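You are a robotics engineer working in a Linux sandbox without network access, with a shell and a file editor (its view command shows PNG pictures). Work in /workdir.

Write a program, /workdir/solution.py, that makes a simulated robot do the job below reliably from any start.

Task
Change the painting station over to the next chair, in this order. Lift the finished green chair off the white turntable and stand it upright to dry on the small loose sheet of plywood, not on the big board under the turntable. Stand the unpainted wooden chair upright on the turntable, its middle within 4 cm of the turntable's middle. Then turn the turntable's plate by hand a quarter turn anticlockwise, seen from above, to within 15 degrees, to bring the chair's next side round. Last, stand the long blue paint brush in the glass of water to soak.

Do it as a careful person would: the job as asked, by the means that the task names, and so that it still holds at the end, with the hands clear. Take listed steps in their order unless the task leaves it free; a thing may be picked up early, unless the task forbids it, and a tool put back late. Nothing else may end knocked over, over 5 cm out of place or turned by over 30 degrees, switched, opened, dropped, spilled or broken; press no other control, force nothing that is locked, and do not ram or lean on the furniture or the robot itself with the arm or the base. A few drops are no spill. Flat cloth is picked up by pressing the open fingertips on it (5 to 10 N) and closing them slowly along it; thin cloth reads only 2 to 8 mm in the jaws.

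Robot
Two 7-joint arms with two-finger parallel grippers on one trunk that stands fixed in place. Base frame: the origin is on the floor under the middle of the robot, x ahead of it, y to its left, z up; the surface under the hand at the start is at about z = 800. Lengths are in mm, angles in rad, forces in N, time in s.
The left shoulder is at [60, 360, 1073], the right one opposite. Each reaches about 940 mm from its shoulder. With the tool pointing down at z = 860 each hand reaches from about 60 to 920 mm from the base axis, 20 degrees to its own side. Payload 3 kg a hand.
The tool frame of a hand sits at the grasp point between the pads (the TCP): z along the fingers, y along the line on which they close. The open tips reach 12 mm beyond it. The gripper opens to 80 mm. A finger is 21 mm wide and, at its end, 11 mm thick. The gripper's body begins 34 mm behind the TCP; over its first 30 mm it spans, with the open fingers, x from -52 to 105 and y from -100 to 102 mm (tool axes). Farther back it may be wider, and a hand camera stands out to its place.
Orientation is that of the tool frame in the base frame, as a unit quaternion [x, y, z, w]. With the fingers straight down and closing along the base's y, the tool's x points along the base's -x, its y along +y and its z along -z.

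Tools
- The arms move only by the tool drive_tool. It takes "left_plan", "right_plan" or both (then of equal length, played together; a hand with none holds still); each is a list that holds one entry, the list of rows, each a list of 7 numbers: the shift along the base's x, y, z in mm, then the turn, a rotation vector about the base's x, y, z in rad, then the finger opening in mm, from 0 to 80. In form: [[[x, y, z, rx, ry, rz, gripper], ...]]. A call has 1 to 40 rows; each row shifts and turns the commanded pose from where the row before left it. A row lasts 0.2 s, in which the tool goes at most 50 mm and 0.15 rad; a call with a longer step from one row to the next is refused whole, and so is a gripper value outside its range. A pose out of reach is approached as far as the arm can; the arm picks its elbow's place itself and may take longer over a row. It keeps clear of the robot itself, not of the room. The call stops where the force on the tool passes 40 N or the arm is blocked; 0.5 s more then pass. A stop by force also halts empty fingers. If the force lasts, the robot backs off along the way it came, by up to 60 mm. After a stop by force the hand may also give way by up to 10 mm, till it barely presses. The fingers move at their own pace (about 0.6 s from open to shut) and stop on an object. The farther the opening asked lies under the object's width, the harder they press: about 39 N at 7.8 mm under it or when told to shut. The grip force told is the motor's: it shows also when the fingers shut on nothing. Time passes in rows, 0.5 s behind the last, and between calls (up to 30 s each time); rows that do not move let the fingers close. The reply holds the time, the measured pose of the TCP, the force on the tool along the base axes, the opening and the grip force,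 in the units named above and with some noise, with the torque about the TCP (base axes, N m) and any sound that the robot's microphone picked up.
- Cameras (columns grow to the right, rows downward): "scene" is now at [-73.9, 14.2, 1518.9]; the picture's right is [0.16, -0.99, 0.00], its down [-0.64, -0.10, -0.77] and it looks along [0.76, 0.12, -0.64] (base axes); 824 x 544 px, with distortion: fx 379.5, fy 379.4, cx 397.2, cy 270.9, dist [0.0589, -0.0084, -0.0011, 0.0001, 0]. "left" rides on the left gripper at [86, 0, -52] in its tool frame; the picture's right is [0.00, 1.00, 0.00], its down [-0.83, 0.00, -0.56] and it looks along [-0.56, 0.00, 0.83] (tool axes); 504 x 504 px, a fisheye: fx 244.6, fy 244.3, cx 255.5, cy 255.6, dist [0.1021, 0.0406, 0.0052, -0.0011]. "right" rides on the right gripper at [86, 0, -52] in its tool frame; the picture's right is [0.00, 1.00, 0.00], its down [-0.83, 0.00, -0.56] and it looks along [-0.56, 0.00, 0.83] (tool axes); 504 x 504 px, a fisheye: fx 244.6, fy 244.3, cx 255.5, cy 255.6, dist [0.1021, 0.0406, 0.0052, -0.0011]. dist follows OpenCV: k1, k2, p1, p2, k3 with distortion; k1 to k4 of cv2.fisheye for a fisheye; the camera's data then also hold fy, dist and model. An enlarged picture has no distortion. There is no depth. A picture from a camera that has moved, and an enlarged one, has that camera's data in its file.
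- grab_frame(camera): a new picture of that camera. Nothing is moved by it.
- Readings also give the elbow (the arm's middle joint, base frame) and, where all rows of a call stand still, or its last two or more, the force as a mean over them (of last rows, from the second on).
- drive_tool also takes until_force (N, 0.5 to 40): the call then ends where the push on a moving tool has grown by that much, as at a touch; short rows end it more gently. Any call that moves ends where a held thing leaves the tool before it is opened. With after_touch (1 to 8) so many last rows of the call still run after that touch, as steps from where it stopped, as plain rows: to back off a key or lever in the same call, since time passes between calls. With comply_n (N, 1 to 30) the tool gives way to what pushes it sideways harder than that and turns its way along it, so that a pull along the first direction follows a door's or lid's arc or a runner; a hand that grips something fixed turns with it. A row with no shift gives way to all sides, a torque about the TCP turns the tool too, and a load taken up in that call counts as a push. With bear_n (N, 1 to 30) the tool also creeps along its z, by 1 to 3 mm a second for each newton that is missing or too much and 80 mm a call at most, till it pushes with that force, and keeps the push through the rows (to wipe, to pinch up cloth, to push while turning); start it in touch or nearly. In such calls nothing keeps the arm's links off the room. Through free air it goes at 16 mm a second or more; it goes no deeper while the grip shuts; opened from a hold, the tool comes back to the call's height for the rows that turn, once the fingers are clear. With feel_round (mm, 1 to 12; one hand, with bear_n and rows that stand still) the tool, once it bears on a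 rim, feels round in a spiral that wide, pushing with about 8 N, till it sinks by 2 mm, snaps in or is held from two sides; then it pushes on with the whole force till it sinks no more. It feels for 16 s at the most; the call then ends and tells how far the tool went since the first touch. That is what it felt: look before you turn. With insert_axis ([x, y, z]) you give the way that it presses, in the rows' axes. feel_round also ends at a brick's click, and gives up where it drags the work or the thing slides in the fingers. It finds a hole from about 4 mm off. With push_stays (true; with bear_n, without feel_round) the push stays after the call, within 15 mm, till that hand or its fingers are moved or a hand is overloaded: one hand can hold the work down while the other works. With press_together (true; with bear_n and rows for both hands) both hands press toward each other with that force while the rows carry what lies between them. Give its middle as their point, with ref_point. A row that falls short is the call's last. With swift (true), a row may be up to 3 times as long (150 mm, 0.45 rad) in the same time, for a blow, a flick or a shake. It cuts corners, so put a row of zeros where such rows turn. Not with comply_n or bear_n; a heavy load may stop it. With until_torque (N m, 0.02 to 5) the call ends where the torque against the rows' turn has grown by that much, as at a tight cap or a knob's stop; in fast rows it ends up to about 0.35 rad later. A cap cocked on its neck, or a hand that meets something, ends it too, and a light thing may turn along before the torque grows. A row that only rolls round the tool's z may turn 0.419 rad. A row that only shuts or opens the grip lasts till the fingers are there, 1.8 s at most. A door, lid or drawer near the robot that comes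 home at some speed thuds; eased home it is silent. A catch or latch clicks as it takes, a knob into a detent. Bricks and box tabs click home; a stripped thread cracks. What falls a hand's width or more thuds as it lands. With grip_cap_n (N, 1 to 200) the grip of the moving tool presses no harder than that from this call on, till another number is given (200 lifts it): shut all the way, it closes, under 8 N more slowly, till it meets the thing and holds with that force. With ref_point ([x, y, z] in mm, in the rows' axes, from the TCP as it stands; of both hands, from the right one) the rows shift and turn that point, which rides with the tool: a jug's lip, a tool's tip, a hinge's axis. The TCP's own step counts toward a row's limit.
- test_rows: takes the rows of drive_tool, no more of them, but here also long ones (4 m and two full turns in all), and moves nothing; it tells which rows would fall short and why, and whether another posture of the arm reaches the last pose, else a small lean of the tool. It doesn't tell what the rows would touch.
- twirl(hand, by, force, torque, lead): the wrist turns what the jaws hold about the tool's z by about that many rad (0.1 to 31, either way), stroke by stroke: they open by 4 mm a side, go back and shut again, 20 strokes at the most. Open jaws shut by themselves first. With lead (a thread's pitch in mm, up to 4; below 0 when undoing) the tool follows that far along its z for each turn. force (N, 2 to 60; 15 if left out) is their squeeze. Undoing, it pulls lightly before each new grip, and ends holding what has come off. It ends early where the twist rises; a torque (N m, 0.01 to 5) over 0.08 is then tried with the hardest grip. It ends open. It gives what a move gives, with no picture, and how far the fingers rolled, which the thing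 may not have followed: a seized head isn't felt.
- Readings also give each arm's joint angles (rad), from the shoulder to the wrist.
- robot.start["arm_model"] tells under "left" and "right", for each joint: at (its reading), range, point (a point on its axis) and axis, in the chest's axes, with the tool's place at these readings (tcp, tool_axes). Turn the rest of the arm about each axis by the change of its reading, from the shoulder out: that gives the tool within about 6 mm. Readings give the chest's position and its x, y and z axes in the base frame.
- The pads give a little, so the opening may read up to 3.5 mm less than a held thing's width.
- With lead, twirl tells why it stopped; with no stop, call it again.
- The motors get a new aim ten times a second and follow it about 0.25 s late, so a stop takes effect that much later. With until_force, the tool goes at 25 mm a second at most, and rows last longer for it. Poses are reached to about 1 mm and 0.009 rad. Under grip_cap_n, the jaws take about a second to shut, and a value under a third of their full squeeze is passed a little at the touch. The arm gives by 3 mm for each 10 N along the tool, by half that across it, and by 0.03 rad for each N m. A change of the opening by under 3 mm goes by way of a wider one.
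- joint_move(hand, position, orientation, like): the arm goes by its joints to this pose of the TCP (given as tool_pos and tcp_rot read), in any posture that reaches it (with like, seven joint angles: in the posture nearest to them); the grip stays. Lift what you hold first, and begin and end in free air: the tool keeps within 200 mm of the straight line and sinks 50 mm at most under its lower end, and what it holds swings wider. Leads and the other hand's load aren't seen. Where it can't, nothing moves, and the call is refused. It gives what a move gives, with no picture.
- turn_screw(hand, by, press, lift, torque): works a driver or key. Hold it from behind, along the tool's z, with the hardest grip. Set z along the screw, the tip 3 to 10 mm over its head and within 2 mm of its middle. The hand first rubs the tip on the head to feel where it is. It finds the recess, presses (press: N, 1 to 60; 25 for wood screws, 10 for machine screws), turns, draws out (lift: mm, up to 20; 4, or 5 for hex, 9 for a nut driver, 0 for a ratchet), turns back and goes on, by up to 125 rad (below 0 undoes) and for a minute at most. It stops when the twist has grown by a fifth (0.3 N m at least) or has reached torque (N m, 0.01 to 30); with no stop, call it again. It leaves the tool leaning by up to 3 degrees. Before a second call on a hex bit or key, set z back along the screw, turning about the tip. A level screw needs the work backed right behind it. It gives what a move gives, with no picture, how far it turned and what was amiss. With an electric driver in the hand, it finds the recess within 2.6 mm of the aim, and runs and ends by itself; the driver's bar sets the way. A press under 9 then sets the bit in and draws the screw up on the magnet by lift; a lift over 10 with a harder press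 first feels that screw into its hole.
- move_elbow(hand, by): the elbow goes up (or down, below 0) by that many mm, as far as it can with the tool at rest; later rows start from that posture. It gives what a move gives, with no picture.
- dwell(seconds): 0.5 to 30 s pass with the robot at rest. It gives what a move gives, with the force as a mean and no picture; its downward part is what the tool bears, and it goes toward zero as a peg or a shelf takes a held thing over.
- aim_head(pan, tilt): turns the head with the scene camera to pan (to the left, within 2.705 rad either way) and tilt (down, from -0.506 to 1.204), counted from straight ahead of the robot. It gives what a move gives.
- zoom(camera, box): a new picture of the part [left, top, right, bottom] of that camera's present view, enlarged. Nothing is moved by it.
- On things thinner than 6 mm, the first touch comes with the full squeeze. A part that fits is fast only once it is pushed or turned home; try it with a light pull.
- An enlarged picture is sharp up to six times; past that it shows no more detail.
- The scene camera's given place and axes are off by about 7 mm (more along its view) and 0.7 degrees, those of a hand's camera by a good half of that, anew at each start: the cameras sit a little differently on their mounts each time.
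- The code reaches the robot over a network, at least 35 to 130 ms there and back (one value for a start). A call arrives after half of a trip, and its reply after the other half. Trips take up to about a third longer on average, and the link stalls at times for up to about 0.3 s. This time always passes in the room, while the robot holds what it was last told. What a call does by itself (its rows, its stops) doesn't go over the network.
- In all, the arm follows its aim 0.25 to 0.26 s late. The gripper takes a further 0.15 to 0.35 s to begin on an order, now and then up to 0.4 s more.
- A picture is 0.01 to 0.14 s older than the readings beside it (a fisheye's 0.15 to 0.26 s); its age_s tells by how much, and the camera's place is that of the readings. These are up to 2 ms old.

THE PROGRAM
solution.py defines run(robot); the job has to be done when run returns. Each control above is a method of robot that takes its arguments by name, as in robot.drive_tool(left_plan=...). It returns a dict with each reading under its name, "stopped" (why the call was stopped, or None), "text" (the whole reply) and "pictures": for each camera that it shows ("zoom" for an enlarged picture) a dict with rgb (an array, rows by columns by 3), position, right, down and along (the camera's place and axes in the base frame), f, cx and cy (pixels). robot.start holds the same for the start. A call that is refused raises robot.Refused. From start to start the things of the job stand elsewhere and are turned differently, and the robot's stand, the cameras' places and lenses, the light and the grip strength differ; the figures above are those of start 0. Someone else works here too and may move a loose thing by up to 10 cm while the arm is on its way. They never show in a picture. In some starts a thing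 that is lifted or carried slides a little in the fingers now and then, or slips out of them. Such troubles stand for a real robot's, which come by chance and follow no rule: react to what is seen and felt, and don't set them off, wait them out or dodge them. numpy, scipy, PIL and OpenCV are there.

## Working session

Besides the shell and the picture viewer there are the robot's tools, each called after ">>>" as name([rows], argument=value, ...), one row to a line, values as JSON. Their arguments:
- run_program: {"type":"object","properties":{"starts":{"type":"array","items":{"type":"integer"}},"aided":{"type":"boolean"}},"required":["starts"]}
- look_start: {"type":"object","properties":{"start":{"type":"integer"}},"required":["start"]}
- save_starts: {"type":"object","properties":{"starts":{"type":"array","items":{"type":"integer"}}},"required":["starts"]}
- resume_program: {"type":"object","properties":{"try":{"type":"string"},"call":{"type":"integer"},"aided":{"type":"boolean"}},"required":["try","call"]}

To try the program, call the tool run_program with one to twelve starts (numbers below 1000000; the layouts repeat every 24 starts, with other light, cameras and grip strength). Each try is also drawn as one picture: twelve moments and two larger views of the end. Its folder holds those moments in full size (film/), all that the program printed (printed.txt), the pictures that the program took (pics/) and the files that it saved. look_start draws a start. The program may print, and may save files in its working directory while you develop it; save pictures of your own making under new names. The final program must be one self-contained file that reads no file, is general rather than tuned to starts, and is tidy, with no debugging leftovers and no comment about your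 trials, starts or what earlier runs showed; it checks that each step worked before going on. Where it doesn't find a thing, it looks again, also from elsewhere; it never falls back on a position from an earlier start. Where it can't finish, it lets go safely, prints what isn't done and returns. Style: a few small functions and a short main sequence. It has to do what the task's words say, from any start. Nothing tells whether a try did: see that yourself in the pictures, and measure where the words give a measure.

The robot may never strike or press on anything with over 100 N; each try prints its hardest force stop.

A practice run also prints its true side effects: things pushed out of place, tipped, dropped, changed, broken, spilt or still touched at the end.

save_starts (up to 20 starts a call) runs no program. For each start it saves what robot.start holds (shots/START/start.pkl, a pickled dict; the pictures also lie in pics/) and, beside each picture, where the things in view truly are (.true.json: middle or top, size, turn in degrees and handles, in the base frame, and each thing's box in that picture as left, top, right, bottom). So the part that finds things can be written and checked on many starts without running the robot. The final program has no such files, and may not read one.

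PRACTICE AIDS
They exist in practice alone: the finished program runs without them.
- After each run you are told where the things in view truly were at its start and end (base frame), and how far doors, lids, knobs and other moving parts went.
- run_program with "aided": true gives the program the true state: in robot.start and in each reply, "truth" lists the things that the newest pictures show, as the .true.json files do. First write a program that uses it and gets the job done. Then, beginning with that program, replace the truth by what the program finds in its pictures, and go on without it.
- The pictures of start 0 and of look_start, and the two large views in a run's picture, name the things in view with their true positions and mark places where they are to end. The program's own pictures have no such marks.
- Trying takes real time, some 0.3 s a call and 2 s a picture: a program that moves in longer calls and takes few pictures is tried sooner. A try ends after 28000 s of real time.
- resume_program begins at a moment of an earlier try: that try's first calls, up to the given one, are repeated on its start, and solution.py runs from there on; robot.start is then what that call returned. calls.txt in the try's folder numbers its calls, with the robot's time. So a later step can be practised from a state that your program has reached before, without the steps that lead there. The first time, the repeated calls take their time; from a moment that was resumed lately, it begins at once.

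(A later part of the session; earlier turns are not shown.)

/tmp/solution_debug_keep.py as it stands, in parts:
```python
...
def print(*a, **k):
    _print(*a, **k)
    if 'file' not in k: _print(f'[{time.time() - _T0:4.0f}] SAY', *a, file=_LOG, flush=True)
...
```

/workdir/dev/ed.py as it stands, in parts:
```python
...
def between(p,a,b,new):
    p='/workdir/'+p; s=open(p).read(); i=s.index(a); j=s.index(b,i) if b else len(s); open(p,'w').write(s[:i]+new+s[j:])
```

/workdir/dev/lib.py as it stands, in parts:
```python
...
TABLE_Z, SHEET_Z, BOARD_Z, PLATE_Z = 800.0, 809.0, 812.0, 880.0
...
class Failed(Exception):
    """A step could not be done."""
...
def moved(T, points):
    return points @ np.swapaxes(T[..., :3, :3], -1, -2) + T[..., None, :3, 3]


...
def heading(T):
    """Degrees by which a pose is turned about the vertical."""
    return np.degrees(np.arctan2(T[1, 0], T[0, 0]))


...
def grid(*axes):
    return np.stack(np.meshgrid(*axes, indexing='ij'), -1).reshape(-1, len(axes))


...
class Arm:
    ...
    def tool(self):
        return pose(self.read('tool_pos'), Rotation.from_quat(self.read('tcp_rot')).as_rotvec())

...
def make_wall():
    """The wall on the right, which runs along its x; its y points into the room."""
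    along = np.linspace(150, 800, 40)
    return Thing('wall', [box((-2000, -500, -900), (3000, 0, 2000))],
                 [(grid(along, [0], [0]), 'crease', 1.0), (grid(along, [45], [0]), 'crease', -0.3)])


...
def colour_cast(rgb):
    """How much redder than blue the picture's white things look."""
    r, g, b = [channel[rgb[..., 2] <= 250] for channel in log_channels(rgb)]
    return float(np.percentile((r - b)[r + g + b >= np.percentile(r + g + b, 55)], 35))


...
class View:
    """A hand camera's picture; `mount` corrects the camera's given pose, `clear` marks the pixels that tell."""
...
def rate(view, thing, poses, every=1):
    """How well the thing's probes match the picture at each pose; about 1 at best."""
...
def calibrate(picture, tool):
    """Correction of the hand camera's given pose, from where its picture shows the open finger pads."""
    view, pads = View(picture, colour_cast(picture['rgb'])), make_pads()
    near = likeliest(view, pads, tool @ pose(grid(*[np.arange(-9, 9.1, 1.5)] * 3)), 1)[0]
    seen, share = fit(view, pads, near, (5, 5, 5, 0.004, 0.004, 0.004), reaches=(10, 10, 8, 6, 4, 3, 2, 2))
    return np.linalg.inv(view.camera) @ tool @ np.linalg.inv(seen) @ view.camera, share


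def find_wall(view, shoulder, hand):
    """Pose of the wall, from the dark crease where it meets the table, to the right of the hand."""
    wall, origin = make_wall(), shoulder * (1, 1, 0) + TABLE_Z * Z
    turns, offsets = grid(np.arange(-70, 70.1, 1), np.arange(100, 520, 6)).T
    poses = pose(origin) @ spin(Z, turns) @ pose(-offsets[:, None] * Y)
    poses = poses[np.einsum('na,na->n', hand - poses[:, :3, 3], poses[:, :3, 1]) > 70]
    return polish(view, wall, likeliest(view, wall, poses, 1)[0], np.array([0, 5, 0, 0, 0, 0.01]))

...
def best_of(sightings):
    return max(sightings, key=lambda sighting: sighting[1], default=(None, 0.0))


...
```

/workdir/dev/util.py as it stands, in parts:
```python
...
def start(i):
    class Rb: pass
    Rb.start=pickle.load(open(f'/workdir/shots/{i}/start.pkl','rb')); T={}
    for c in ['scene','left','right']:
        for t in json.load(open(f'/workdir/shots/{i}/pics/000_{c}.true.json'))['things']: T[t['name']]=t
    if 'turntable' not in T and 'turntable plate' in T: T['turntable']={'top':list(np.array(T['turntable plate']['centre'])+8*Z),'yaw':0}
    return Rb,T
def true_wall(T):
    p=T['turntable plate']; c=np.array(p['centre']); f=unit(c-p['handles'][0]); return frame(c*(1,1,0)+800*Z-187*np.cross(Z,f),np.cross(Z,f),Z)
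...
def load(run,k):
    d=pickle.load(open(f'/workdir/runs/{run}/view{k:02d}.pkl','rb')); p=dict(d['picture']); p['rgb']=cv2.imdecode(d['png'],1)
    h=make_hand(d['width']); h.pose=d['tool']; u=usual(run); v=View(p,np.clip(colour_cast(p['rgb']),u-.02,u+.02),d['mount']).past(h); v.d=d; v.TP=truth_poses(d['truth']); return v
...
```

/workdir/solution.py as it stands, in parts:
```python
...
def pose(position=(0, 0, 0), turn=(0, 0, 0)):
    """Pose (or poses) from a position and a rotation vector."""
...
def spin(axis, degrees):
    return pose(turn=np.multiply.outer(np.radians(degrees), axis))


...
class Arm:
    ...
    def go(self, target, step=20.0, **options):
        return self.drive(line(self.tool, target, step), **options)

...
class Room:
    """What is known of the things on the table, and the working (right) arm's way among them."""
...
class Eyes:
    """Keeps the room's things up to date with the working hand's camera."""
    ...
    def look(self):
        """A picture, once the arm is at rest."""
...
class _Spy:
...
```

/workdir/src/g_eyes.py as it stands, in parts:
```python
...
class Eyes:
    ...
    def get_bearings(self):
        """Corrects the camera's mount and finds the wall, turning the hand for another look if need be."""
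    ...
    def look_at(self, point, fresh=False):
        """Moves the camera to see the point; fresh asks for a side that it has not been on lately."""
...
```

View /workdir/dev/m0.png

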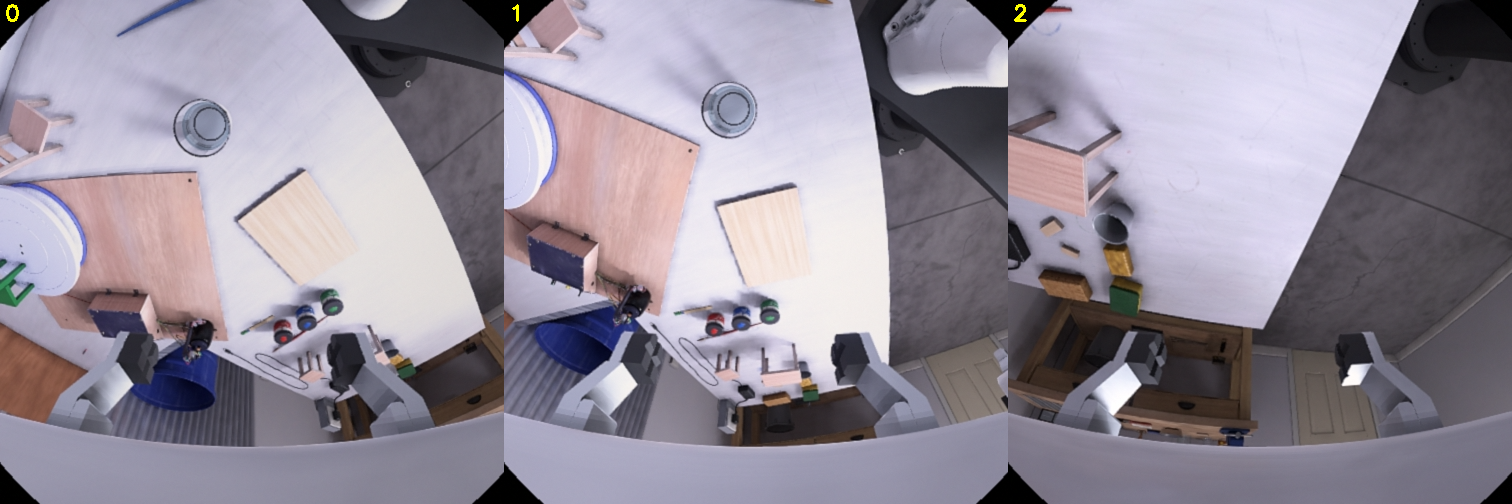

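```bash
cd /workdir; cp -r src src_v5; cat dev/dbg.sh dev/mk.sh dev/ed.py; cat > dev/z_wall.py <<'E'

def run(robot):
    room = Room(_Spy(robot)); eyes = Eyes(room)
    for k in range(4):
        eyes.look()
        if k < 3: room.arm.go(pose(20 * Z + 20 * Y) @ room.arm.tool @ spin(Z, 35))
E
sh dev/dbg.sh; cat dev/z_wall.py >> solution.py; tail -8 solution.py
```

```text
cd /workdir; sh dev/mk.sh && cat dev/lib.py dev/z_debug.py > solution.py && python3 -m py_compile solution.py && python3 -m pyflakes solution.py 2>/dev/null
cd /workdir; cat src/[a-y]_*.py > dev/lib.py; python3 -m py_compile dev/lib.py
def sub(p,a,b):
    p='/workdir/'+p; s=open(p).read(); assert s.count(a)==1,(p,a,s.count(a)); open(p,'w').write(s.replace(a,b))
def between(p,a,b,new):
    p='/workdir/'+p; s=open(p).read(); i=s.index(a); j=s.index(b,i) if b else len(s); open(p,'w').write(s[:i]+new+s[j:])
    finally:
        _log('END')

def run(robot):
    room = Room(_Spy(robot)); eyes = Eyes(room)
    for k in range(4):
        eyes.look()
        if k < 3: room.arm.go(pose(20 * Z + 20 * Y) @ room.arm.tool @ spin(Z, 35))
```

>>> run_program(starts=[202,34,58,82,106,154,178,130,101,116,205,209], aided=true)

```text
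start 202: the program ran to its end; ended at 13 s after 11 calls; force stops 0; side effects: none; picture: runs/029_start202/film.png
truly, at the start (base frame, mm): finished model chair middle [579.0, -1119.0, 965.0], turned -101.0 degrees; plywood sheet middle [540.0, -460.0, 804.0], turned -141.0 degrees; small wooden chair middle [297.0, -944.0, 885.0], turned 49.0 degrees; turntable top [518.0, -1071.0, 880.0], turned 135.0 degrees; turntable plate middle [518.0, -1071.0, 872.0], turned to 0.0 degrees (shut 0.0, open 90.0); blue art brush middle [135.0, -671.0, 805.0], turned 108.0 degrees; rinsing glass middle [320.0, -634.0, 846.0], turned -164.0 degrees
truly, at the end (base frame, mm): finished model chair middle [579.0, -1119.0, 965.0], turned -101.0 degrees; plywood sheet middle [540.0, -460.0, 804.0], turned -141.0 degrees; small wooden chair middle [297.0, -944.0, 885.0], turned 49.0 degrees; turntable plate middle [518.0, -1071.0, 872.0], turned to 0.0 degrees (shut 0.0, open 90.0); blue art brush middle [135.0, -671.0, 805.0], turned 108.0 degrees; rinsing glass middle [320.0, -634.0, 846.0], turned -164.0 degrees
truly, parts that move: turntable plate turns from 0 (shut) to 90 (open) degrees: 0 at the start, 0 to 0 on the way, 0 at the end

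start 34: the program ran to its end; ended at 13 s after 11 calls; force stops 0; side effects: none; picture: runs/029_start34/film.png
truly, at the start (base frame, mm): finished model chair middle [579.0, -1119.0, 965.0], turned -101.0 degrees; plywood sheet middle [540.0, -460.0, 804.0], turned -141.0 degrees; small wooden chair middle [297.0, -944.0, 885.0], turned 49.0 degrees; turntable top [518.0, -1071.0, 880.0], turned 135.0 degrees; turntable plate middle [518.0, -1071.0, 872.0], turned to 0.0 degrees (shut 0.0, open 90.0); blue art brush middle [135.0, -671.0, 805.0], turned 108.0 degrees; rinsing glass middle [320.0, -634.0, 846.0], turned -164.0 degrees
truly, at the end (base frame, mm): finished model chair middle [579.0, -1119.0, 965.0], turned -101.0 degrees; plywood sheet middle [540.0, -460.0, 804.0], turned -141.0 degrees; small wooden chair middle [297.0, -944.0, 885.0], turned 49.0 degrees; turntable top [518.0, -1071.0, 880.0], turned 135.0 degrees; turntable plate middle [518.0, -1071.0, 872.0], turned to 0.0 degrees (shut 0.0, open 90.0); blue art brush middle [135.0, -671.0, 805.0], turned 108.0 degrees; rinsing glass middle [320.0, -634.0, 846.0], turned -164.0 degrees
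truly, parts that move: turntable plate turns from 0 (shut) to 90 (open) degrees: 0 at the start, 0 to 0 on the way, 0 at the end

start 58: the program ran to its end; ended at 13 s after 11 calls; force stops 0; side effects: none; picture: runs/029_start58/film.png
truly, at the start (base frame, mm): finished model chair middle [579.0, -1119.0, 965.0], turned -101.0 degrees; plywood sheet middle [540.0, -460.0, 804.0], turned -141.0 degrees; small wooden chair middle [297.0, -944.0, 885.0], turned 49.0 degrees; turntable plate middle [518.0, -1071.0, 872.0], turned to 0.0 degrees (shut 0.0, open 90.0); blue art brush middle [135.0, -671.0, 805.0], turned 108.0 degrees; rinsing glass middle [320.0, -634.0, 846.0], turned -164.0 degrees; lid of the green paint middle [718.0, -371.0, 845.0], turned 135.0 degrees; model table middle [909.0, -237.0, 850.0], turned 127.0 degrees; pot of green paint middle [718.0, -371.0, 823.0], turned 135.0 degrees
truly, at the end (base frame, mm): finished model chair middle [579.0, -1119.0, 965.0], turned -101.0 degrees; plywood sheet middle [540.0, -460.0, 804.0], turned -141.0 degrees; small wooden chair middle [297.0, -944.0, 885.0], turned 49.0 degrees; turntable top [518.0, -1071.0, 880.0], turned 135.0 degrees; turntable plate middle [518.0, -1071.0, 872.0], turned to 0.0 degrees (shut 0.0, open 90.0); blue art brush middle [135.0, -671.0, 805.0], turned 108.0 degrees; rinsing glass middle [320.0, -634.0, 846.0], turned -164.0 degrees; lid of the green paint middle [718.0, -371.0, 845.0], turned 135.0 degrees; model table middle [909.0, -237.0, 850.0], turned 127.0 degrees; pot of green paint middle [718.0, -371.0, 823.0], turned 135.0 degrees
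truly, parts that move: turntable plate turns from 0 (shut) to 90 (open) degrees: 0 at the start, 0 to 0 on the way, 0 at the end

start 82: the program ran to its end; ended at 13 s after 11 calls; force stops 0; side effects: none; picture: runs/029_start82/film.png
truly, at the start (base frame, mm): finished model chair middle [579.0, -1119.0, 965.0], turned -101.0 degrees; plywood sheet middle [540.0, -460.0, 804.0], turned -141.0 degrees; small wooden chair middle [297.0, -944.0, 885.0], turned 49.0 degrees; turntable plate middle [518.0, -1071.0, 872.0], turned to 0.0 degrees (shut 0.0, open 90.0); blue art brush middle [135.0, -671.0, 805.0], turned 108.0 degrees; rinsing glass middle [320.0, -634.0, 846.0], turned -164.0 degrees
truly, at the end (base frame, mm): finished model chair middle [579.0, -1119.0, 965.0], turned -101.0 degrees; plywood sheet middle [540.0, -460.0, 804.0], turned -141.0 degrees; small wooden chair middle [297.0, -944.0, 885.0], turned 49.0 degrees; turntable top [518.0, -1071.0, 880.0], turned 135.0 degrees; turntable plate middle [518.0, -1071.0, 872.0], turned to 0.0 degrees (shut 0.0, open 90.0); blue art brush middle [135.0, -671.0, 805.0], turned 108.0 degrees; rinsing glass middle [320.0, -634.0, 846.0], turned -164.0 degrees
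truly, parts that move: turntable plate turns from 0 (shut) to 90 (open) degrees: 0 at the start, 0 to 0 on the way, 0 at the end

start 106: the program ran to its end; ended at 13 s after 11 calls; force stops 0; side effects: none; picture: runs/029_start106/film.png
truly, at the start (base frame, mm): finished model chair middle [579.0, -1119.0, 965.0], turned -101.0 degrees; plywood sheet middle [540.0, -460.0, 804.0], turned -141.0 degrees; small wooden chair middle [297.0, -944.0, 885.0], turned 49.0 degrees; turntable top [518.0, -1071.0, 880.0], turned 135.0 degrees; turntable plate middle [518.0, -1071.0, 872.0], turned to 0.0 degrees (shut 0.0, open 90.0); blue art brush middle [135.0, -671.0, 805.0], turned 108.0 degrees; rinsing glass middle [320.0, -634.0, 846.0], turned -164.0 degrees
truly, at the end (base frame, mm): finished model chair middle [579.0, -1119.0, 965.0], turned -101.0 degrees; plywood sheet middle [540.0, -460.0, 804.0], turned -141.0 degrees; small wooden chair middle [297.0, -944.0, 885.0], turned 49.0 degrees; turntable top [518.0, -1071.0, 880.0], turned 135.0 degrees; turntable plate middle [518.0, -1071.0, 872.0], turned to 0.0 degrees (shut 0.0, open 90.0); blue art brush middle [135.0, -671.0, 805.0], turned 108.0 degrees; rinsing glass middle [320.0, -634.0, 846.0], turned -164.0 degrees
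truly, parts that move: turntable plate turns from 0 (shut) to 90 (open) degrees: 0 at the start, 0 to 0 on the way, 0 at the end

start 154: the program ran to its end; ended at 13 s after 11 calls; force stops 0; side effects: none; picture: runs/029_start154/film.png
truly, at the start (base frame, mm): finished model chair middle [579.0, -1119.0, 965.0], turned -101.0 degrees; plywood sheet middle [540.0, -460.0, 804.0], turned -141.0 degrees; small wooden chair middle [297.0, -944.0, 885.0], turned 49.0 degrees; turntable top [518.0, -1071.0, 880.0], turned 135.0 degrees; turntable plate middle [518.0, -1071.0, 872.0], turned to 0.0 degrees (shut 0.0, open 90.0); blue art brush middle [135.0, -671.0, 805.0], turned 108.0 degrees; rinsing glass middle [320.0, -634.0, 846.0], turned -164.0 degrees
truly, at the end (base frame, mm): finished model chair middle [579.0, -1119.0, 965.0], turned -101.0 degrees; plywood sheet middle [540.0, -460.0, 804.0], turned -141.0 degrees; small wooden chair middle [297.0, -944.0, 885.0], turned 49.0 degrees; turntable top [518.0, -1071.0, 880.0], turned 135.0 degrees; turntable plate middle [518.0, -1071.0, 872.0], turned to 0.0 degrees (shut 0.0, open 90.0); blue art brush middle [135.0, -671.0, 805.0], turned 108.0 degrees; rinsing glass middle [320.0, -634.0, 846.0], turned -164.0 degrees
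truly, parts that move: turntable plate turns from 0 (shut) to 90 (open) degrees: 0 at the start, 0 to 0 on the way, 0 at the end

start 178: the program ran to its end; ended at 13 s after 11 calls; force stops 0; side effects: none; picture: runs/029_start178/film.png
truly, at the start (base frame, mm): finished model chair middle [579.0, -1119.0, 965.0], turned -101.0 degrees; plywood sheet middle [540.0, -460.0, 804.0], turned -141.0 degrees; small wooden chair middle [297.0, -944.0, 885.0], turned 49.0 degrees; turntable top [518.0, -1071.0, 880.0], turned 135.0 degrees; turntable plate middle [518.0, -1071.0, 872.0], turned to 0.0 degrees (shut 0.0, open 90.0); blue art brush middle [135.0, -671.0, 805.0], turned 108.0 degrees; rinsing glass middle [320.0, -634.0, 846.0], turned -164.0 degrees
truly, at the end (base frame, mm): finished model chair middle [579.0, -1119.0, 965.0], turned -101.0 degrees; plywood sheet middle [540.0, -460.0, 804.0], turned -141.0 degrees; small wooden chair middle [297.0, -944.0, 885.0], turned 49.0 degrees; turntable top [518.0, -1071.0, 880.0], turned 135.0 degrees; turntable plate middle [518.0, -1071.0, 872.0], turned to 0.0 degrees (shut 0.0, open 90.0); blue art brush middle [135.0, -671.0, 805.0], turned 108.0 degrees; rinsing glass middle [320.0, -634.0, 846.0], turned -164.0 degrees
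truly, parts that move: turntable plate turns from 0 (shut) to 90 (open) degrees: 0 at the start, 0 to 0 on the way, 0 at the end

start 130: the program ran to its end; ended at 13 s after 11 calls; force stops 0; side effects: none; picture: runs/029_start130/film.png
truly, at the start (base frame, mm): plywood sheet middle [540.0, -460.0, 804.0], turned -141.0 degrees; small wooden chair middle [297.0, -944.0, 885.0], turned 49.0 degrees; turntable plate middle [518.0, -1071.0, 872.0], turned to 0.0 degrees (shut 0.0, open 90.0); blue art brush middle [135.0, -671.0, 805.0], turned 108.0 degrees; rinsing glass middle [320.0, -634.0, 846.0], turned -164.0 degrees
truly, at the end (base frame, mm): finished model chair middle [579.0, -1119.0, 965.0], turned -101.0 degrees; plywood sheet middle [540.0, -460.0, 804.0], turned -141.0 degrees; small wooden chair middle [297.0, -944.0, 885.0], turned 49.0 degrees; turntable top [518.0, -1071.0, 880.0], turned 135.0 degrees; turntable plate middle [518.0, -1071.0, 872.0], turned to 0.0 degrees (shut 0.0, open 90.0); blue art brush middle [135.0, -671.0, 805.0], turned 108.0 degrees; rinsing glass middle [320.0, -634.0, 846.0], turned -164.0 degrees
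truly, parts that move: turntable plate turns from 0 (shut) to 90 (open) degrees: 0 at the start, 0 to 0 on the way, 0 at the end

start 101: the program ran to its end; ended at 13 s after 11 calls; force stops 0; side effects: none; picture: runs/029_start101/film.png
truly, at the start (base frame, mm): finished model chair middle [993.0, -361.0, 965.0], turned -79.0 degrees; plywood sheet middle [475.0, 21.0, 804.0], turned -23.0 degrees; small wooden chair middle [612.0, -523.0, 885.0], turned 145.0 degrees; turntable top [924.0, -391.0, 880.0], turned -180.0 degrees; turntable plate middle [924.0, -391.0, 872.0], turned to 0.0 degrees (shut 0.0, open 90.0); blue art brush middle [416.0, -476.0, 805.0], turned 127.0 degrees; rinsing glass middle [502.0, -245.0, 846.0], turned -108.0 degrees; lid of the green paint middle [570.0, 245.0, 845.0], turned 180.0 degrees
truly, at the end (base frame, mm): finished model chair middle [993.0, -361.0, 965.0], turned -79.0 degrees; plywood sheet middle [475.0, 21.0, 804.0], turned -23.0 degrees; small wooden chair middle [612.0, -523.0, 885.0], turned 145.0 degrees; turntable top [924.0, -391.0, 880.0], turned -180.0 degrees; turntable plate middle [924.0, -391.0, 872.0], turned to 0.0 degrees (shut 0.0, open 90.0); blue art brush middle [416.0, -476.0, 805.0], turned 127.0 degrees; rinsing glass middle [502.0, -245.0, 846.0], turned -108.0 degrees; lid of the green paint middle [570.0, 245.0, 845.0], turned 180.0 degrees
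truly, parts that move: turntable plate turns from 0 (shut) to 90 (open) degrees: 0 at the start, 0 to 0 on the way, 0 at the end

start 116: the program ran to its end; ended at 13 s after 11 calls; force stops 0; side effects: none; picture: runs/029_start116/film.png
truly, at the start (base frame, mm): finished model chair middle [993.0, -338.0, 965.0], turned -92.0 degrees; plywood sheet middle [381.0, 180.0, 804.0], turned 98.0 degrees; small wooden chair middle [597.0, -388.0, 885.0], turned 146.0 degrees; turntable top [924.0, -391.0, 880.0], turned -180.0 degrees; turntable plate middle [924.0, -391.0, 872.0], turned to 0.0 degrees (shut 0.0, open 90.0); blue art brush middle [427.0, -472.0, 805.0], turned -138.0 degrees; rinsing glass middle [448.0, -143.0, 846.0], turned 108.0 degrees; teach arm upper link middle [863.0, 58.0, 927.0], turned to -0.0 degrees (shut 0.0, open 60.0); teach arm fore link middle [854.0, 33.0, 890.0], turned to 0.0 degrees (shut 0.0, open 100.0); teach arm hand middle [849.0, 49.0, 838.0], turned to 0.0 degrees (shut 0.0, open 110.0); teach arm swivel middle [887.0, 83.0, 884.0], turned to -0.0 degrees (shut 0.0, open -45.0); lid of the blue paint middle [650.0, 245.0, 845.0], turned 180.0 degrees; lid of the green paint middle [570.0, 245.0, 845.0], turned 180.0 degrees; lid of the red paint middle [730.0, 245.0, 845.0], turned 180.0 degrees; pot of blue paint middle [650.0, 245.0, 823.0], turned 180.0 degrees; pot of green paint middle [570.0, 245.0, 823.0], turned 180.0 degrees
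truly, at the end (base frame, mm): finished model chair middle [993.0, -338.0, 965.0], turned -92.0 degrees; plywood sheet middle [381.0, 180.0, 804.0], turned 98.0 degrees; small wooden chair middle [597.0, -388.0, 885.0], turned 146.0 degrees; turntable top [924.0, -391.0, 880.0], turned -180.0 degrees; turntable plate middle [924.0, -391.0, 872.0], turned to 0.0 degrees (shut 0.0, open 90.0); blue art brush middle [427.0, -472.0, 805.0], turned -138.0 degrees; rinsing glass middle [448.0, -143.0, 846.0], turned 108.0 degrees; teach arm upper link middle [863.0, 58.0, 927.0], turned to -0.0 degrees (shut 0.0, open 60.0); teach arm fore link middle [854.0, 33.0, 890.0], turned to 0.0 degrees (shut 0.0, open 100.0); teach arm hand middle [849.0, 49.0, 838.0], turned to 0.0 degrees (shut 0.0, open 110.0); teach arm swivel middle [887.0, 83.0, 884.0], turned to -0.0 degrees (shut 0.0, open -45.0); lid of the blue paint middle [650.0, 245.0, 845.0], turned 180.0 degrees; lid of the green paint middle [570.0, 245.0, 845.0], turned 180.0 degrees; lid of the red paint middle [730.0, 245.0, 845.0], turned 180.0 degrees; pot of blue paint middle [650.0, 245.0, 823.0], turned 180.0 degrees; pot of green paint middle [570.0, 245.0, 823.0], turned 180.0 degrees
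truly, parts that move: turntable plate turns from 0 (shut) to 90 (open) degrees: 0 at the start, 0 to 0 on the way, 0 at the end; teach arm upper link turns from 0 (shut) to 60 (open) degrees: -0 at the start, -0 to -0 on the way, -0 at the end; teach arm fore link turns from 0 (shut) to 100 (open) degrees: 0 at the start, 0 to 0 on the way, 0 at the end; teach arm hand turns from 0 (shut) to 110 (open) degrees: 0 at the start, 0 to 0 on the way, 0 at the end; teach arm swivel turns from 0 (shut) to -45 (open) degrees: -0 at the start, -0 to -0 on the way, -0 at the end

start 205: the program ran to its end; ended at 12 s after 11 calls; force stops 0; side effects: none; picture: runs/029_start205/film.png
truly, at the start (base frame, mm): finished model chair middle [977.0, -339.0, 965.0], turned 122.0 degrees; plywood sheet middle [350.0, 224.0, 804.0], turned -176.0 degrees; small wooden chair middle [619.0, -460.0, 885.0], turned 148.0 degrees; turntable top [924.0, -391.0, 880.0], turned -180.0 degrees; turntable plate middle [924.0, -391.0, 872.0], turned to 0.0 degrees (shut 0.0, open 90.0); blue art brush middle [334.0, -461.0, 805.0], turned 6.0 degrees; rinsing glass middle [501.0, -282.0, 846.0], turned 85.0 degrees; lid of the green paint middle [570.0, 245.0, 845.0], turned 180.0 degrees; pot of green paint middle [570.0, 245.0, 823.0], turned 180.0 degrees
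truly, at the end (base frame, mm): finished model chair middle [977.0, -339.0, 965.0], turned 122.0 degrees; plywood sheet middle [350.0, 224.0, 804.0], turned -176.0 degrees; small wooden chair middle [619.0, -460.0, 885.0], turned 148.0 degrees; turntable top [924.0, -391.0, 880.0], turned -180.0 degrees; turntable plate middle [924.0, -391.0, 872.0], turned to 0.0 degrees (shut 0.0, open 90.0); blue art brush middle [334.0, -461.0, 805.0], turned 6.0 degrees; rinsing glass middle [501.0, -282.0, 846.0], turned 85.0 degrees; lid of the green paint middle [570.0, 245.0, 845.0], turned 180.0 degrees; pot of green paint middle [570.0, 245.0, 823.0], turned 180.0 degrees
truly, parts that move: turntable plate turns from 0 (shut) to 90 (open) degrees: 0 at the start, 0 to 0 on the way, 0 at the end

start 209: the program ran to its end; ended at 12 s after 11 calls; force stops 0; side effects: none; picture: runs/029_start209/film.png
truly, at the start (base frame, mm): finished model chair middle [917.0, -345.0, 965.0], turned -11.0 degrees; plywood sheet middle [426.0, 226.0, 804.0], turned 90.0 degrees; small wooden chair middle [669.0, -425.0, 885.0], turned -77.0 degrees; turntable top [923.0, -391.0, 880.0], turned 180.0 degrees; turntable plate middle [923.0, -391.0, 872.0], turned to 0.0 degrees (shut 0.0, open 90.0); blue art brush middle [416.0, -419.0, 805.0], turned 83.0 degrees; rinsing glass middle [458.0, 2.0, 846.0], turned 135.0 degrees; lid of the green paint middle [570.0, 245.0, 845.0], turned 180.0 degrees
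truly, at the end (base frame, mm): finished model chair middle [917.0, -345.0, 965.0], turned -11.0 degrees; plywood sheet middle [426.0, 226.0, 804.0], turned 90.0 degrees; small wooden chair middle [669.0, -425.0, 885.0], turned -77.0 degrees; turntable top [923.0, -391.0, 880.0], turned 180.0 degrees; turntable plate middle [923.0, -391.0, 872.0], turned to 0.0 degrees (shut 0.0, open 90.0); blue art brush middle [416.0, -419.0, 805.0], turned 83.0 degrees; rinsing glass middle [458.0, 2.0, 846.0], turned 135.0 degrees; lid of the green paint middle [570.0, 245.0, 845.0], turned 180.0 degrees
truly, parts that move: turntable plate turns from 0 (shut) to 90 (open) degrees: 0 at the start, 0 to 0 on the way, 0 at the end
```

```bash
cd /workdir/dev; cat > t59.py <<'E'
from util import *
wall=make_wall()
def cands(shoulder,hand):
    origin=shoulder*(1,1,0)+TABLE_Z*Z
    turns,offsets=grid(np.arange(-70,70.1,1),np.arange(100,520,6)).T
    poses=pose(origin)@spin(Z,turns)@pose(-offsets[:,None]*Y)
    ok=np.einsum('na,na->n',hand-poses[:,:3,3],poses[:,:3,1])>70
    return poses[ok],turns[ok],offsets[ok]
for run in sorted(glob.glob('/workdir/runs/029_*')):
    i=int(run.split('start')[1])%24; Rb,T=start(i); W=true_wall(T)@pose(4*Y); sh=np.array([60,-360,1073.]); out=[]
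    for k in range(4):
        d=pickle.load(open(f'{run}/view{k:02d}.pkl','rb'))
        p=dict(d['picture']); p['rgb']=cv2.imdecode(d['png'],1); m,share=calibrate(p,d['tool']); v=View(p,colour_cast(p['rgb']),m)
        P,t,o=cands(sh,d['tool'][:3,3]); r=rate(v,wall,P); to=(sh-W[:3,3])@W[:3,1]
        near=(np.abs(t-heading(W))<8)&(np.abs(o-to)<60); kk=np.where(near,-9,r).argmax()
        at,sc=find_wall(v,sh,d['tool'][:3,3]); err=[(moved(at,np.array([[x,0,0]]))[0]-W[:3,3])@W[:3,1] for x in (200,800)]
        out.append(f'T {r[near].max():.2f} F {r[kk]:.2f} pads {share:.2f} err {err[0]:4.0f} {err[1]:4.0f}')
    print(run[-8:], f'{(pickle.load(open(run+"/view00.pkl","rb"))["tool"][:3,3]-W[:3,3])@W[:3,1]:.0f}', ' | '.join(out))
E
OMP_NUM_THREADS=1 python t59.py
```

```text
start101 142 T 0.41 F 0.18 pads 0.95 err   -2   -1 | T 0.33 F 0.21 pads 0.93 err   -1   -2 | T 0.35 F 0.19 pads 0.90 err   -1    4 | T 0.37 F 0.20 pads 0.93 err    1    2
start106 146 T 0.57 F 0.35 pads 0.98 err   -7   -4 | T 0.54 F 0.34 pads 0.96 err   -5   -4 | T 0.58 F 0.26 pads 0.97 err   -4    1 | T 0.58 F 0.29 pads 0.95 err   -1    2
start116 142 T 0.52 F 0.24 pads 0.99 err   -2   -0 | T 0.56 F 0.25 pads 0.97 err   -1    1 | T 0.54 F 0.26 pads 1.00 err    1    2 | T 0.54 F 0.26 pads 0.98 err    2    2
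start130 146 T 0.61 F 0.29 pads 1.00 err   -5   -3 | T 0.57 F 0.27 pads 1.00 err   -5   -3 | T 0.60 F 0.25 pads 1.00 err   -6   -5 | T 0.55 F 0.23 pads 0.99 err   -7   -4
start154 146 T 0.60 F 0.24 pads 0.99 err   -5    0 | T 0.59 F 0.28 pads 0.99 err   -3    2 | T 0.59 F 0.26 pads 0.99 err   -3    3 | T 0.55 F 0.29 pads 0.99 err   -3    1
start178 146 T 0.57 F 0.33 pads 0.99 err   -3    2 | T 0.52 F 0.30 pads 1.00 err   -3    1 | T 0.58 F 0.28 pads 0.99 err   -4    1 | T 0.58 F 0.28 pads 0.99 err   -4   -0
start202 438 T 0.08 F 0.32 pads 0.94 err  596 1194 | T 0.43 F 0.32 pads 0.97 err  -12   -4 | T 0.45 F 0.24 pads 0.96 err   -7   -0 | T 0.41 F 0.25 pads 0.96 err   -1    8
start205 196 T 0.53 F 0.25 pads 0.99 err    1    3 | T 0.54 F 0.29 pads 0.98 err    2    2 | T 0.52 F 0.30 pads 0.98 err    2    1 | T 0.54 F 0.29 pads 0.99 err    2   -1
start209 105 T 0.56 F 0.23 pads 0.98 err   -1    0 | T 0.56 F 0.26 pads 0.98 err    1    2 | T 0.54 F 0.26 pads 0.98 err    2    2 | T 0.51 F 0.27 pads 0.97 err    3    1
_start34 146 T 0.60 F 0.30 pads 1.00 err   -6   -0 | T 0.52 F 0.28 pads 0.99 err   -6    1 | T 0.60 F 0.26 pads 0.97 err   -5    1 | T 0.57 F 0.29 pads 0.98 err   -3    3
_start58 146 T 0.54 F 0.36 pads 1.00 err   -3   -1 | T 0.52 F 0.31 pads 0.99 err   -4   -5 | T 0.60 F 0.25 pads 0.99 err   -5   -4 | T 0.56 F 0.24 pads 0.99 err   -6   -5
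_start82 146 T 0.60 F 0.34 pads 1.00 err   -6    0 | T 0.51 F 0.32 pads 1.00 err   -4    2 | T 0.60 F 0.27 pads 0.98 err   -2    3 | T 0.59 F 0.29 pads 0.98 err    0    5
```

```bash
cd /workdir/dev; cat > /tmp/e1.py <<'E'
import sys; sys.path.insert(0,'/workdir/dev')
from ed import *
between('src/g_eyes.py','    def get_bearings(self):','    def look_at(','''    def get_bearings(self):
        """Corrects the camera's mount and finds the wall; while in doubt, turns the hand to the right and looks again."""
        arm, mounts, walls = self.arm, [], []
        for count in range(4):
            if count:
                arm.go(pose((0, 20, 20)) @ arm.tool @ spin(Z, 35))
            picture = self.look().picture
            mounts.append(calibrate(picture, arm.tool))
            self.mount, fitted = best_of(mounts)
            walls.append(find_wall(View(picture, self.casts[-1], self.mount), arm.shoulder, arm.tool[:3, 3]))
            wall, score = best_of(walls)
            if fitted > 0.7 and score > 0.48:
                break
        if fitted < 0.5 or score < 0.25:
            raise Failed('the finger pads or the wall beside the table were not made out')
        self.room.wall.pose = arm.wall = wall

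''')
E
python /tmp/e1.py; cd ..; sh dev/dbg.sh; awk '{ if (length($0)>120) print FILENAME": "FNR": "length($0) }' src/*.py | wc -l;  awk '{ if (length($0)>120) print FILENAME": "FNR": "$0 }' src/*.py
```

```text
27
src/a_geom.py: 36:     T[..., :3, :3], T[..., :3, 3], T[..., 3, 3] = np.eye(3) + np.sin(angle) * K + (1 - np.cos(angle)) * K @ K, position, 1
src/b_arm.py: 48:         return links[:, 6] @ self.tool_home, moved(links, self.points[:, None])[:, :, 0], (links[..., :3, :3] @ self.axes[..., None])[..., 0]
src/b_arm.py: 59:                 wish[:, :j] += relax * pull * crowded * (np.cross(axes[:, :j], places[:, j:j + 1] - places[:, :j]) @ self.wall[:3, 1])
src/c_things.py: 44:         self.outlined, self.grasps, self.rests, self.bars, self.pose = outlined, list(grasps), rests, np.array(bars), None
src/c_things.py: 103:     """Grasps on one post, across both posts, across the seat, on its edge and on a leg; most suit only a fallen chair."""
src/c_things.py: 137:     grasps = [Grasp(pose((x, 0, -3)) @ spin(Y, pitch) @ frame((-10.5 * np.sign(pitch), 0, 12), Y * flip, -Z), 34, 6, cost + abs(pitch) / 30)
src/c_things.py: 154:     probes = [(ring(GLASS_RADIUS - 0.7, GLASS_HEIGHT - 1), 'thin line', 0.9), (ring(48, GLASS_HEIGHT, 18), 'thin line', -0.4),
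src/c_things.py: 155:               (ring(29, GLASS_HEIGHT, 12), 'thin line', -0.2), (ring(24, 66, 10), 'water', 0.5), (ring(62, 66, 14), 'water', -0.5)]
src/c_things.py: 161:     probes = [(ring(120, 16), 'blue', 0.8), (ring(70, 80, 12), 'blue', -1.5), (ring(PLATE_RADIUS - 12, 80, 24), 'pale', 0.4),
src/c_things.py: 164:     return Thing('turntable', [np.vstack([ring(PLATE_RADIUS, 78), ring(PLATE_RADIUS, 64)])], probes, steps=(5, 360), sure=0.68)
src/c_things.py: 180:         return moved(pose((x, y, 0)) @ spin(Z, turn), box((-length / 2, -width / 2, -50), (length / 2, width / 2, height)))
src/c_things.py: 199:     return Thing('hand', mirrored([part + Y * opening / 2 for part in finger], Y) + [box((-60, -140, -110), (36, 140, -35))])
src/d_vision.py: 33:     warm = np.where(rgb[..., 2] > 250, np.minimum(warm, 0), np.where(rgb[..., 0] > 252, 1.5, 1) * warm).astype(np.float32)
src/d_vision.py: 73:         return self.centre + self.focal * local[..., :2] * (self.bend(np.arctan2(radius, local[..., 2])) / radius)[..., None]
src/e_find.py: 33:     return match(view, thing, start, (15, 15, 0, 0, 0, turn) if start[2, 2] > 0.9999 else (10, 10, 10, turn, turn, turn))
src/f_station.py: 33:         gaps += [(thing.distance(points) - radii)[:, :solid if thing is touched else None] for thing in self.obstacles(ignored)]
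src/f_station.py: 54:         reaches = [(other, 150) for other in self.obstacles(thing)] + [(other, 45) for other in (self.board, self.sheet, self.brink)]
src/g_eyes.py: 26:         """Corrects the camera's mount and finds the wall; while in doubt, turns the hand to the right and looks again."""
src/g_eyes.py: 75:         spots = grid(across, across, [TABLE_Z]) + (thing.pose[:3, 3] if radius < 1020 else self.arm.shoulder) * (1, 1, 0)
src/g_eyes.py: 76:         spots = spots[(room.wall.distance(spots) > 0) & (np.linalg.norm((spots - self.arm.shoulder)[:, :2], axis=1) < 1020)]
src/g_eyes.py: 141:         """Finds the thing anew, round its last place and then all over the table; a doubtful sighting needs a second."""
src/g_eyes.py: 142:         near, guesses = np.minimum(moved(thing.pose, thing.corners).mean(0), (np.inf, np.inf, PLATE_Z + 50)), [thing.pose]
src/g_eyes.py: 170:         best = best_of(map(sighting, [*sagged, *[polish(view, chair, at, np.repeat([3, 0.04], 3))[0] for at in likely]]))
src/h_hand.py: 22:     which = np.flatnonzero(np.isfinite(goals.costs) & (goals.base.distance(hands).min(1) > 6) & (hands[..., 2].min(1) > TABLE_Z + 15))
src/h_hand.py: 25:         which = which[np.isfinite(strain) & (room.clearances(postures, grasp.opening, thing, ignored=thing).min(1) > -30)]
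src/h_hand.py: 91:     costs = np.where(level & elsewhere & (free > 40), 1 - handy / 2 + 2 * np.maximum(0, 1 - free / 160), np.inf).reshape(-1, 8)
src/h_hand.py: 235:         stops, goal, _ = plan_carry(room, arm.joints, thing, thing.hold, goals._replace(lookouts=higher @ goals.lookouts))
```

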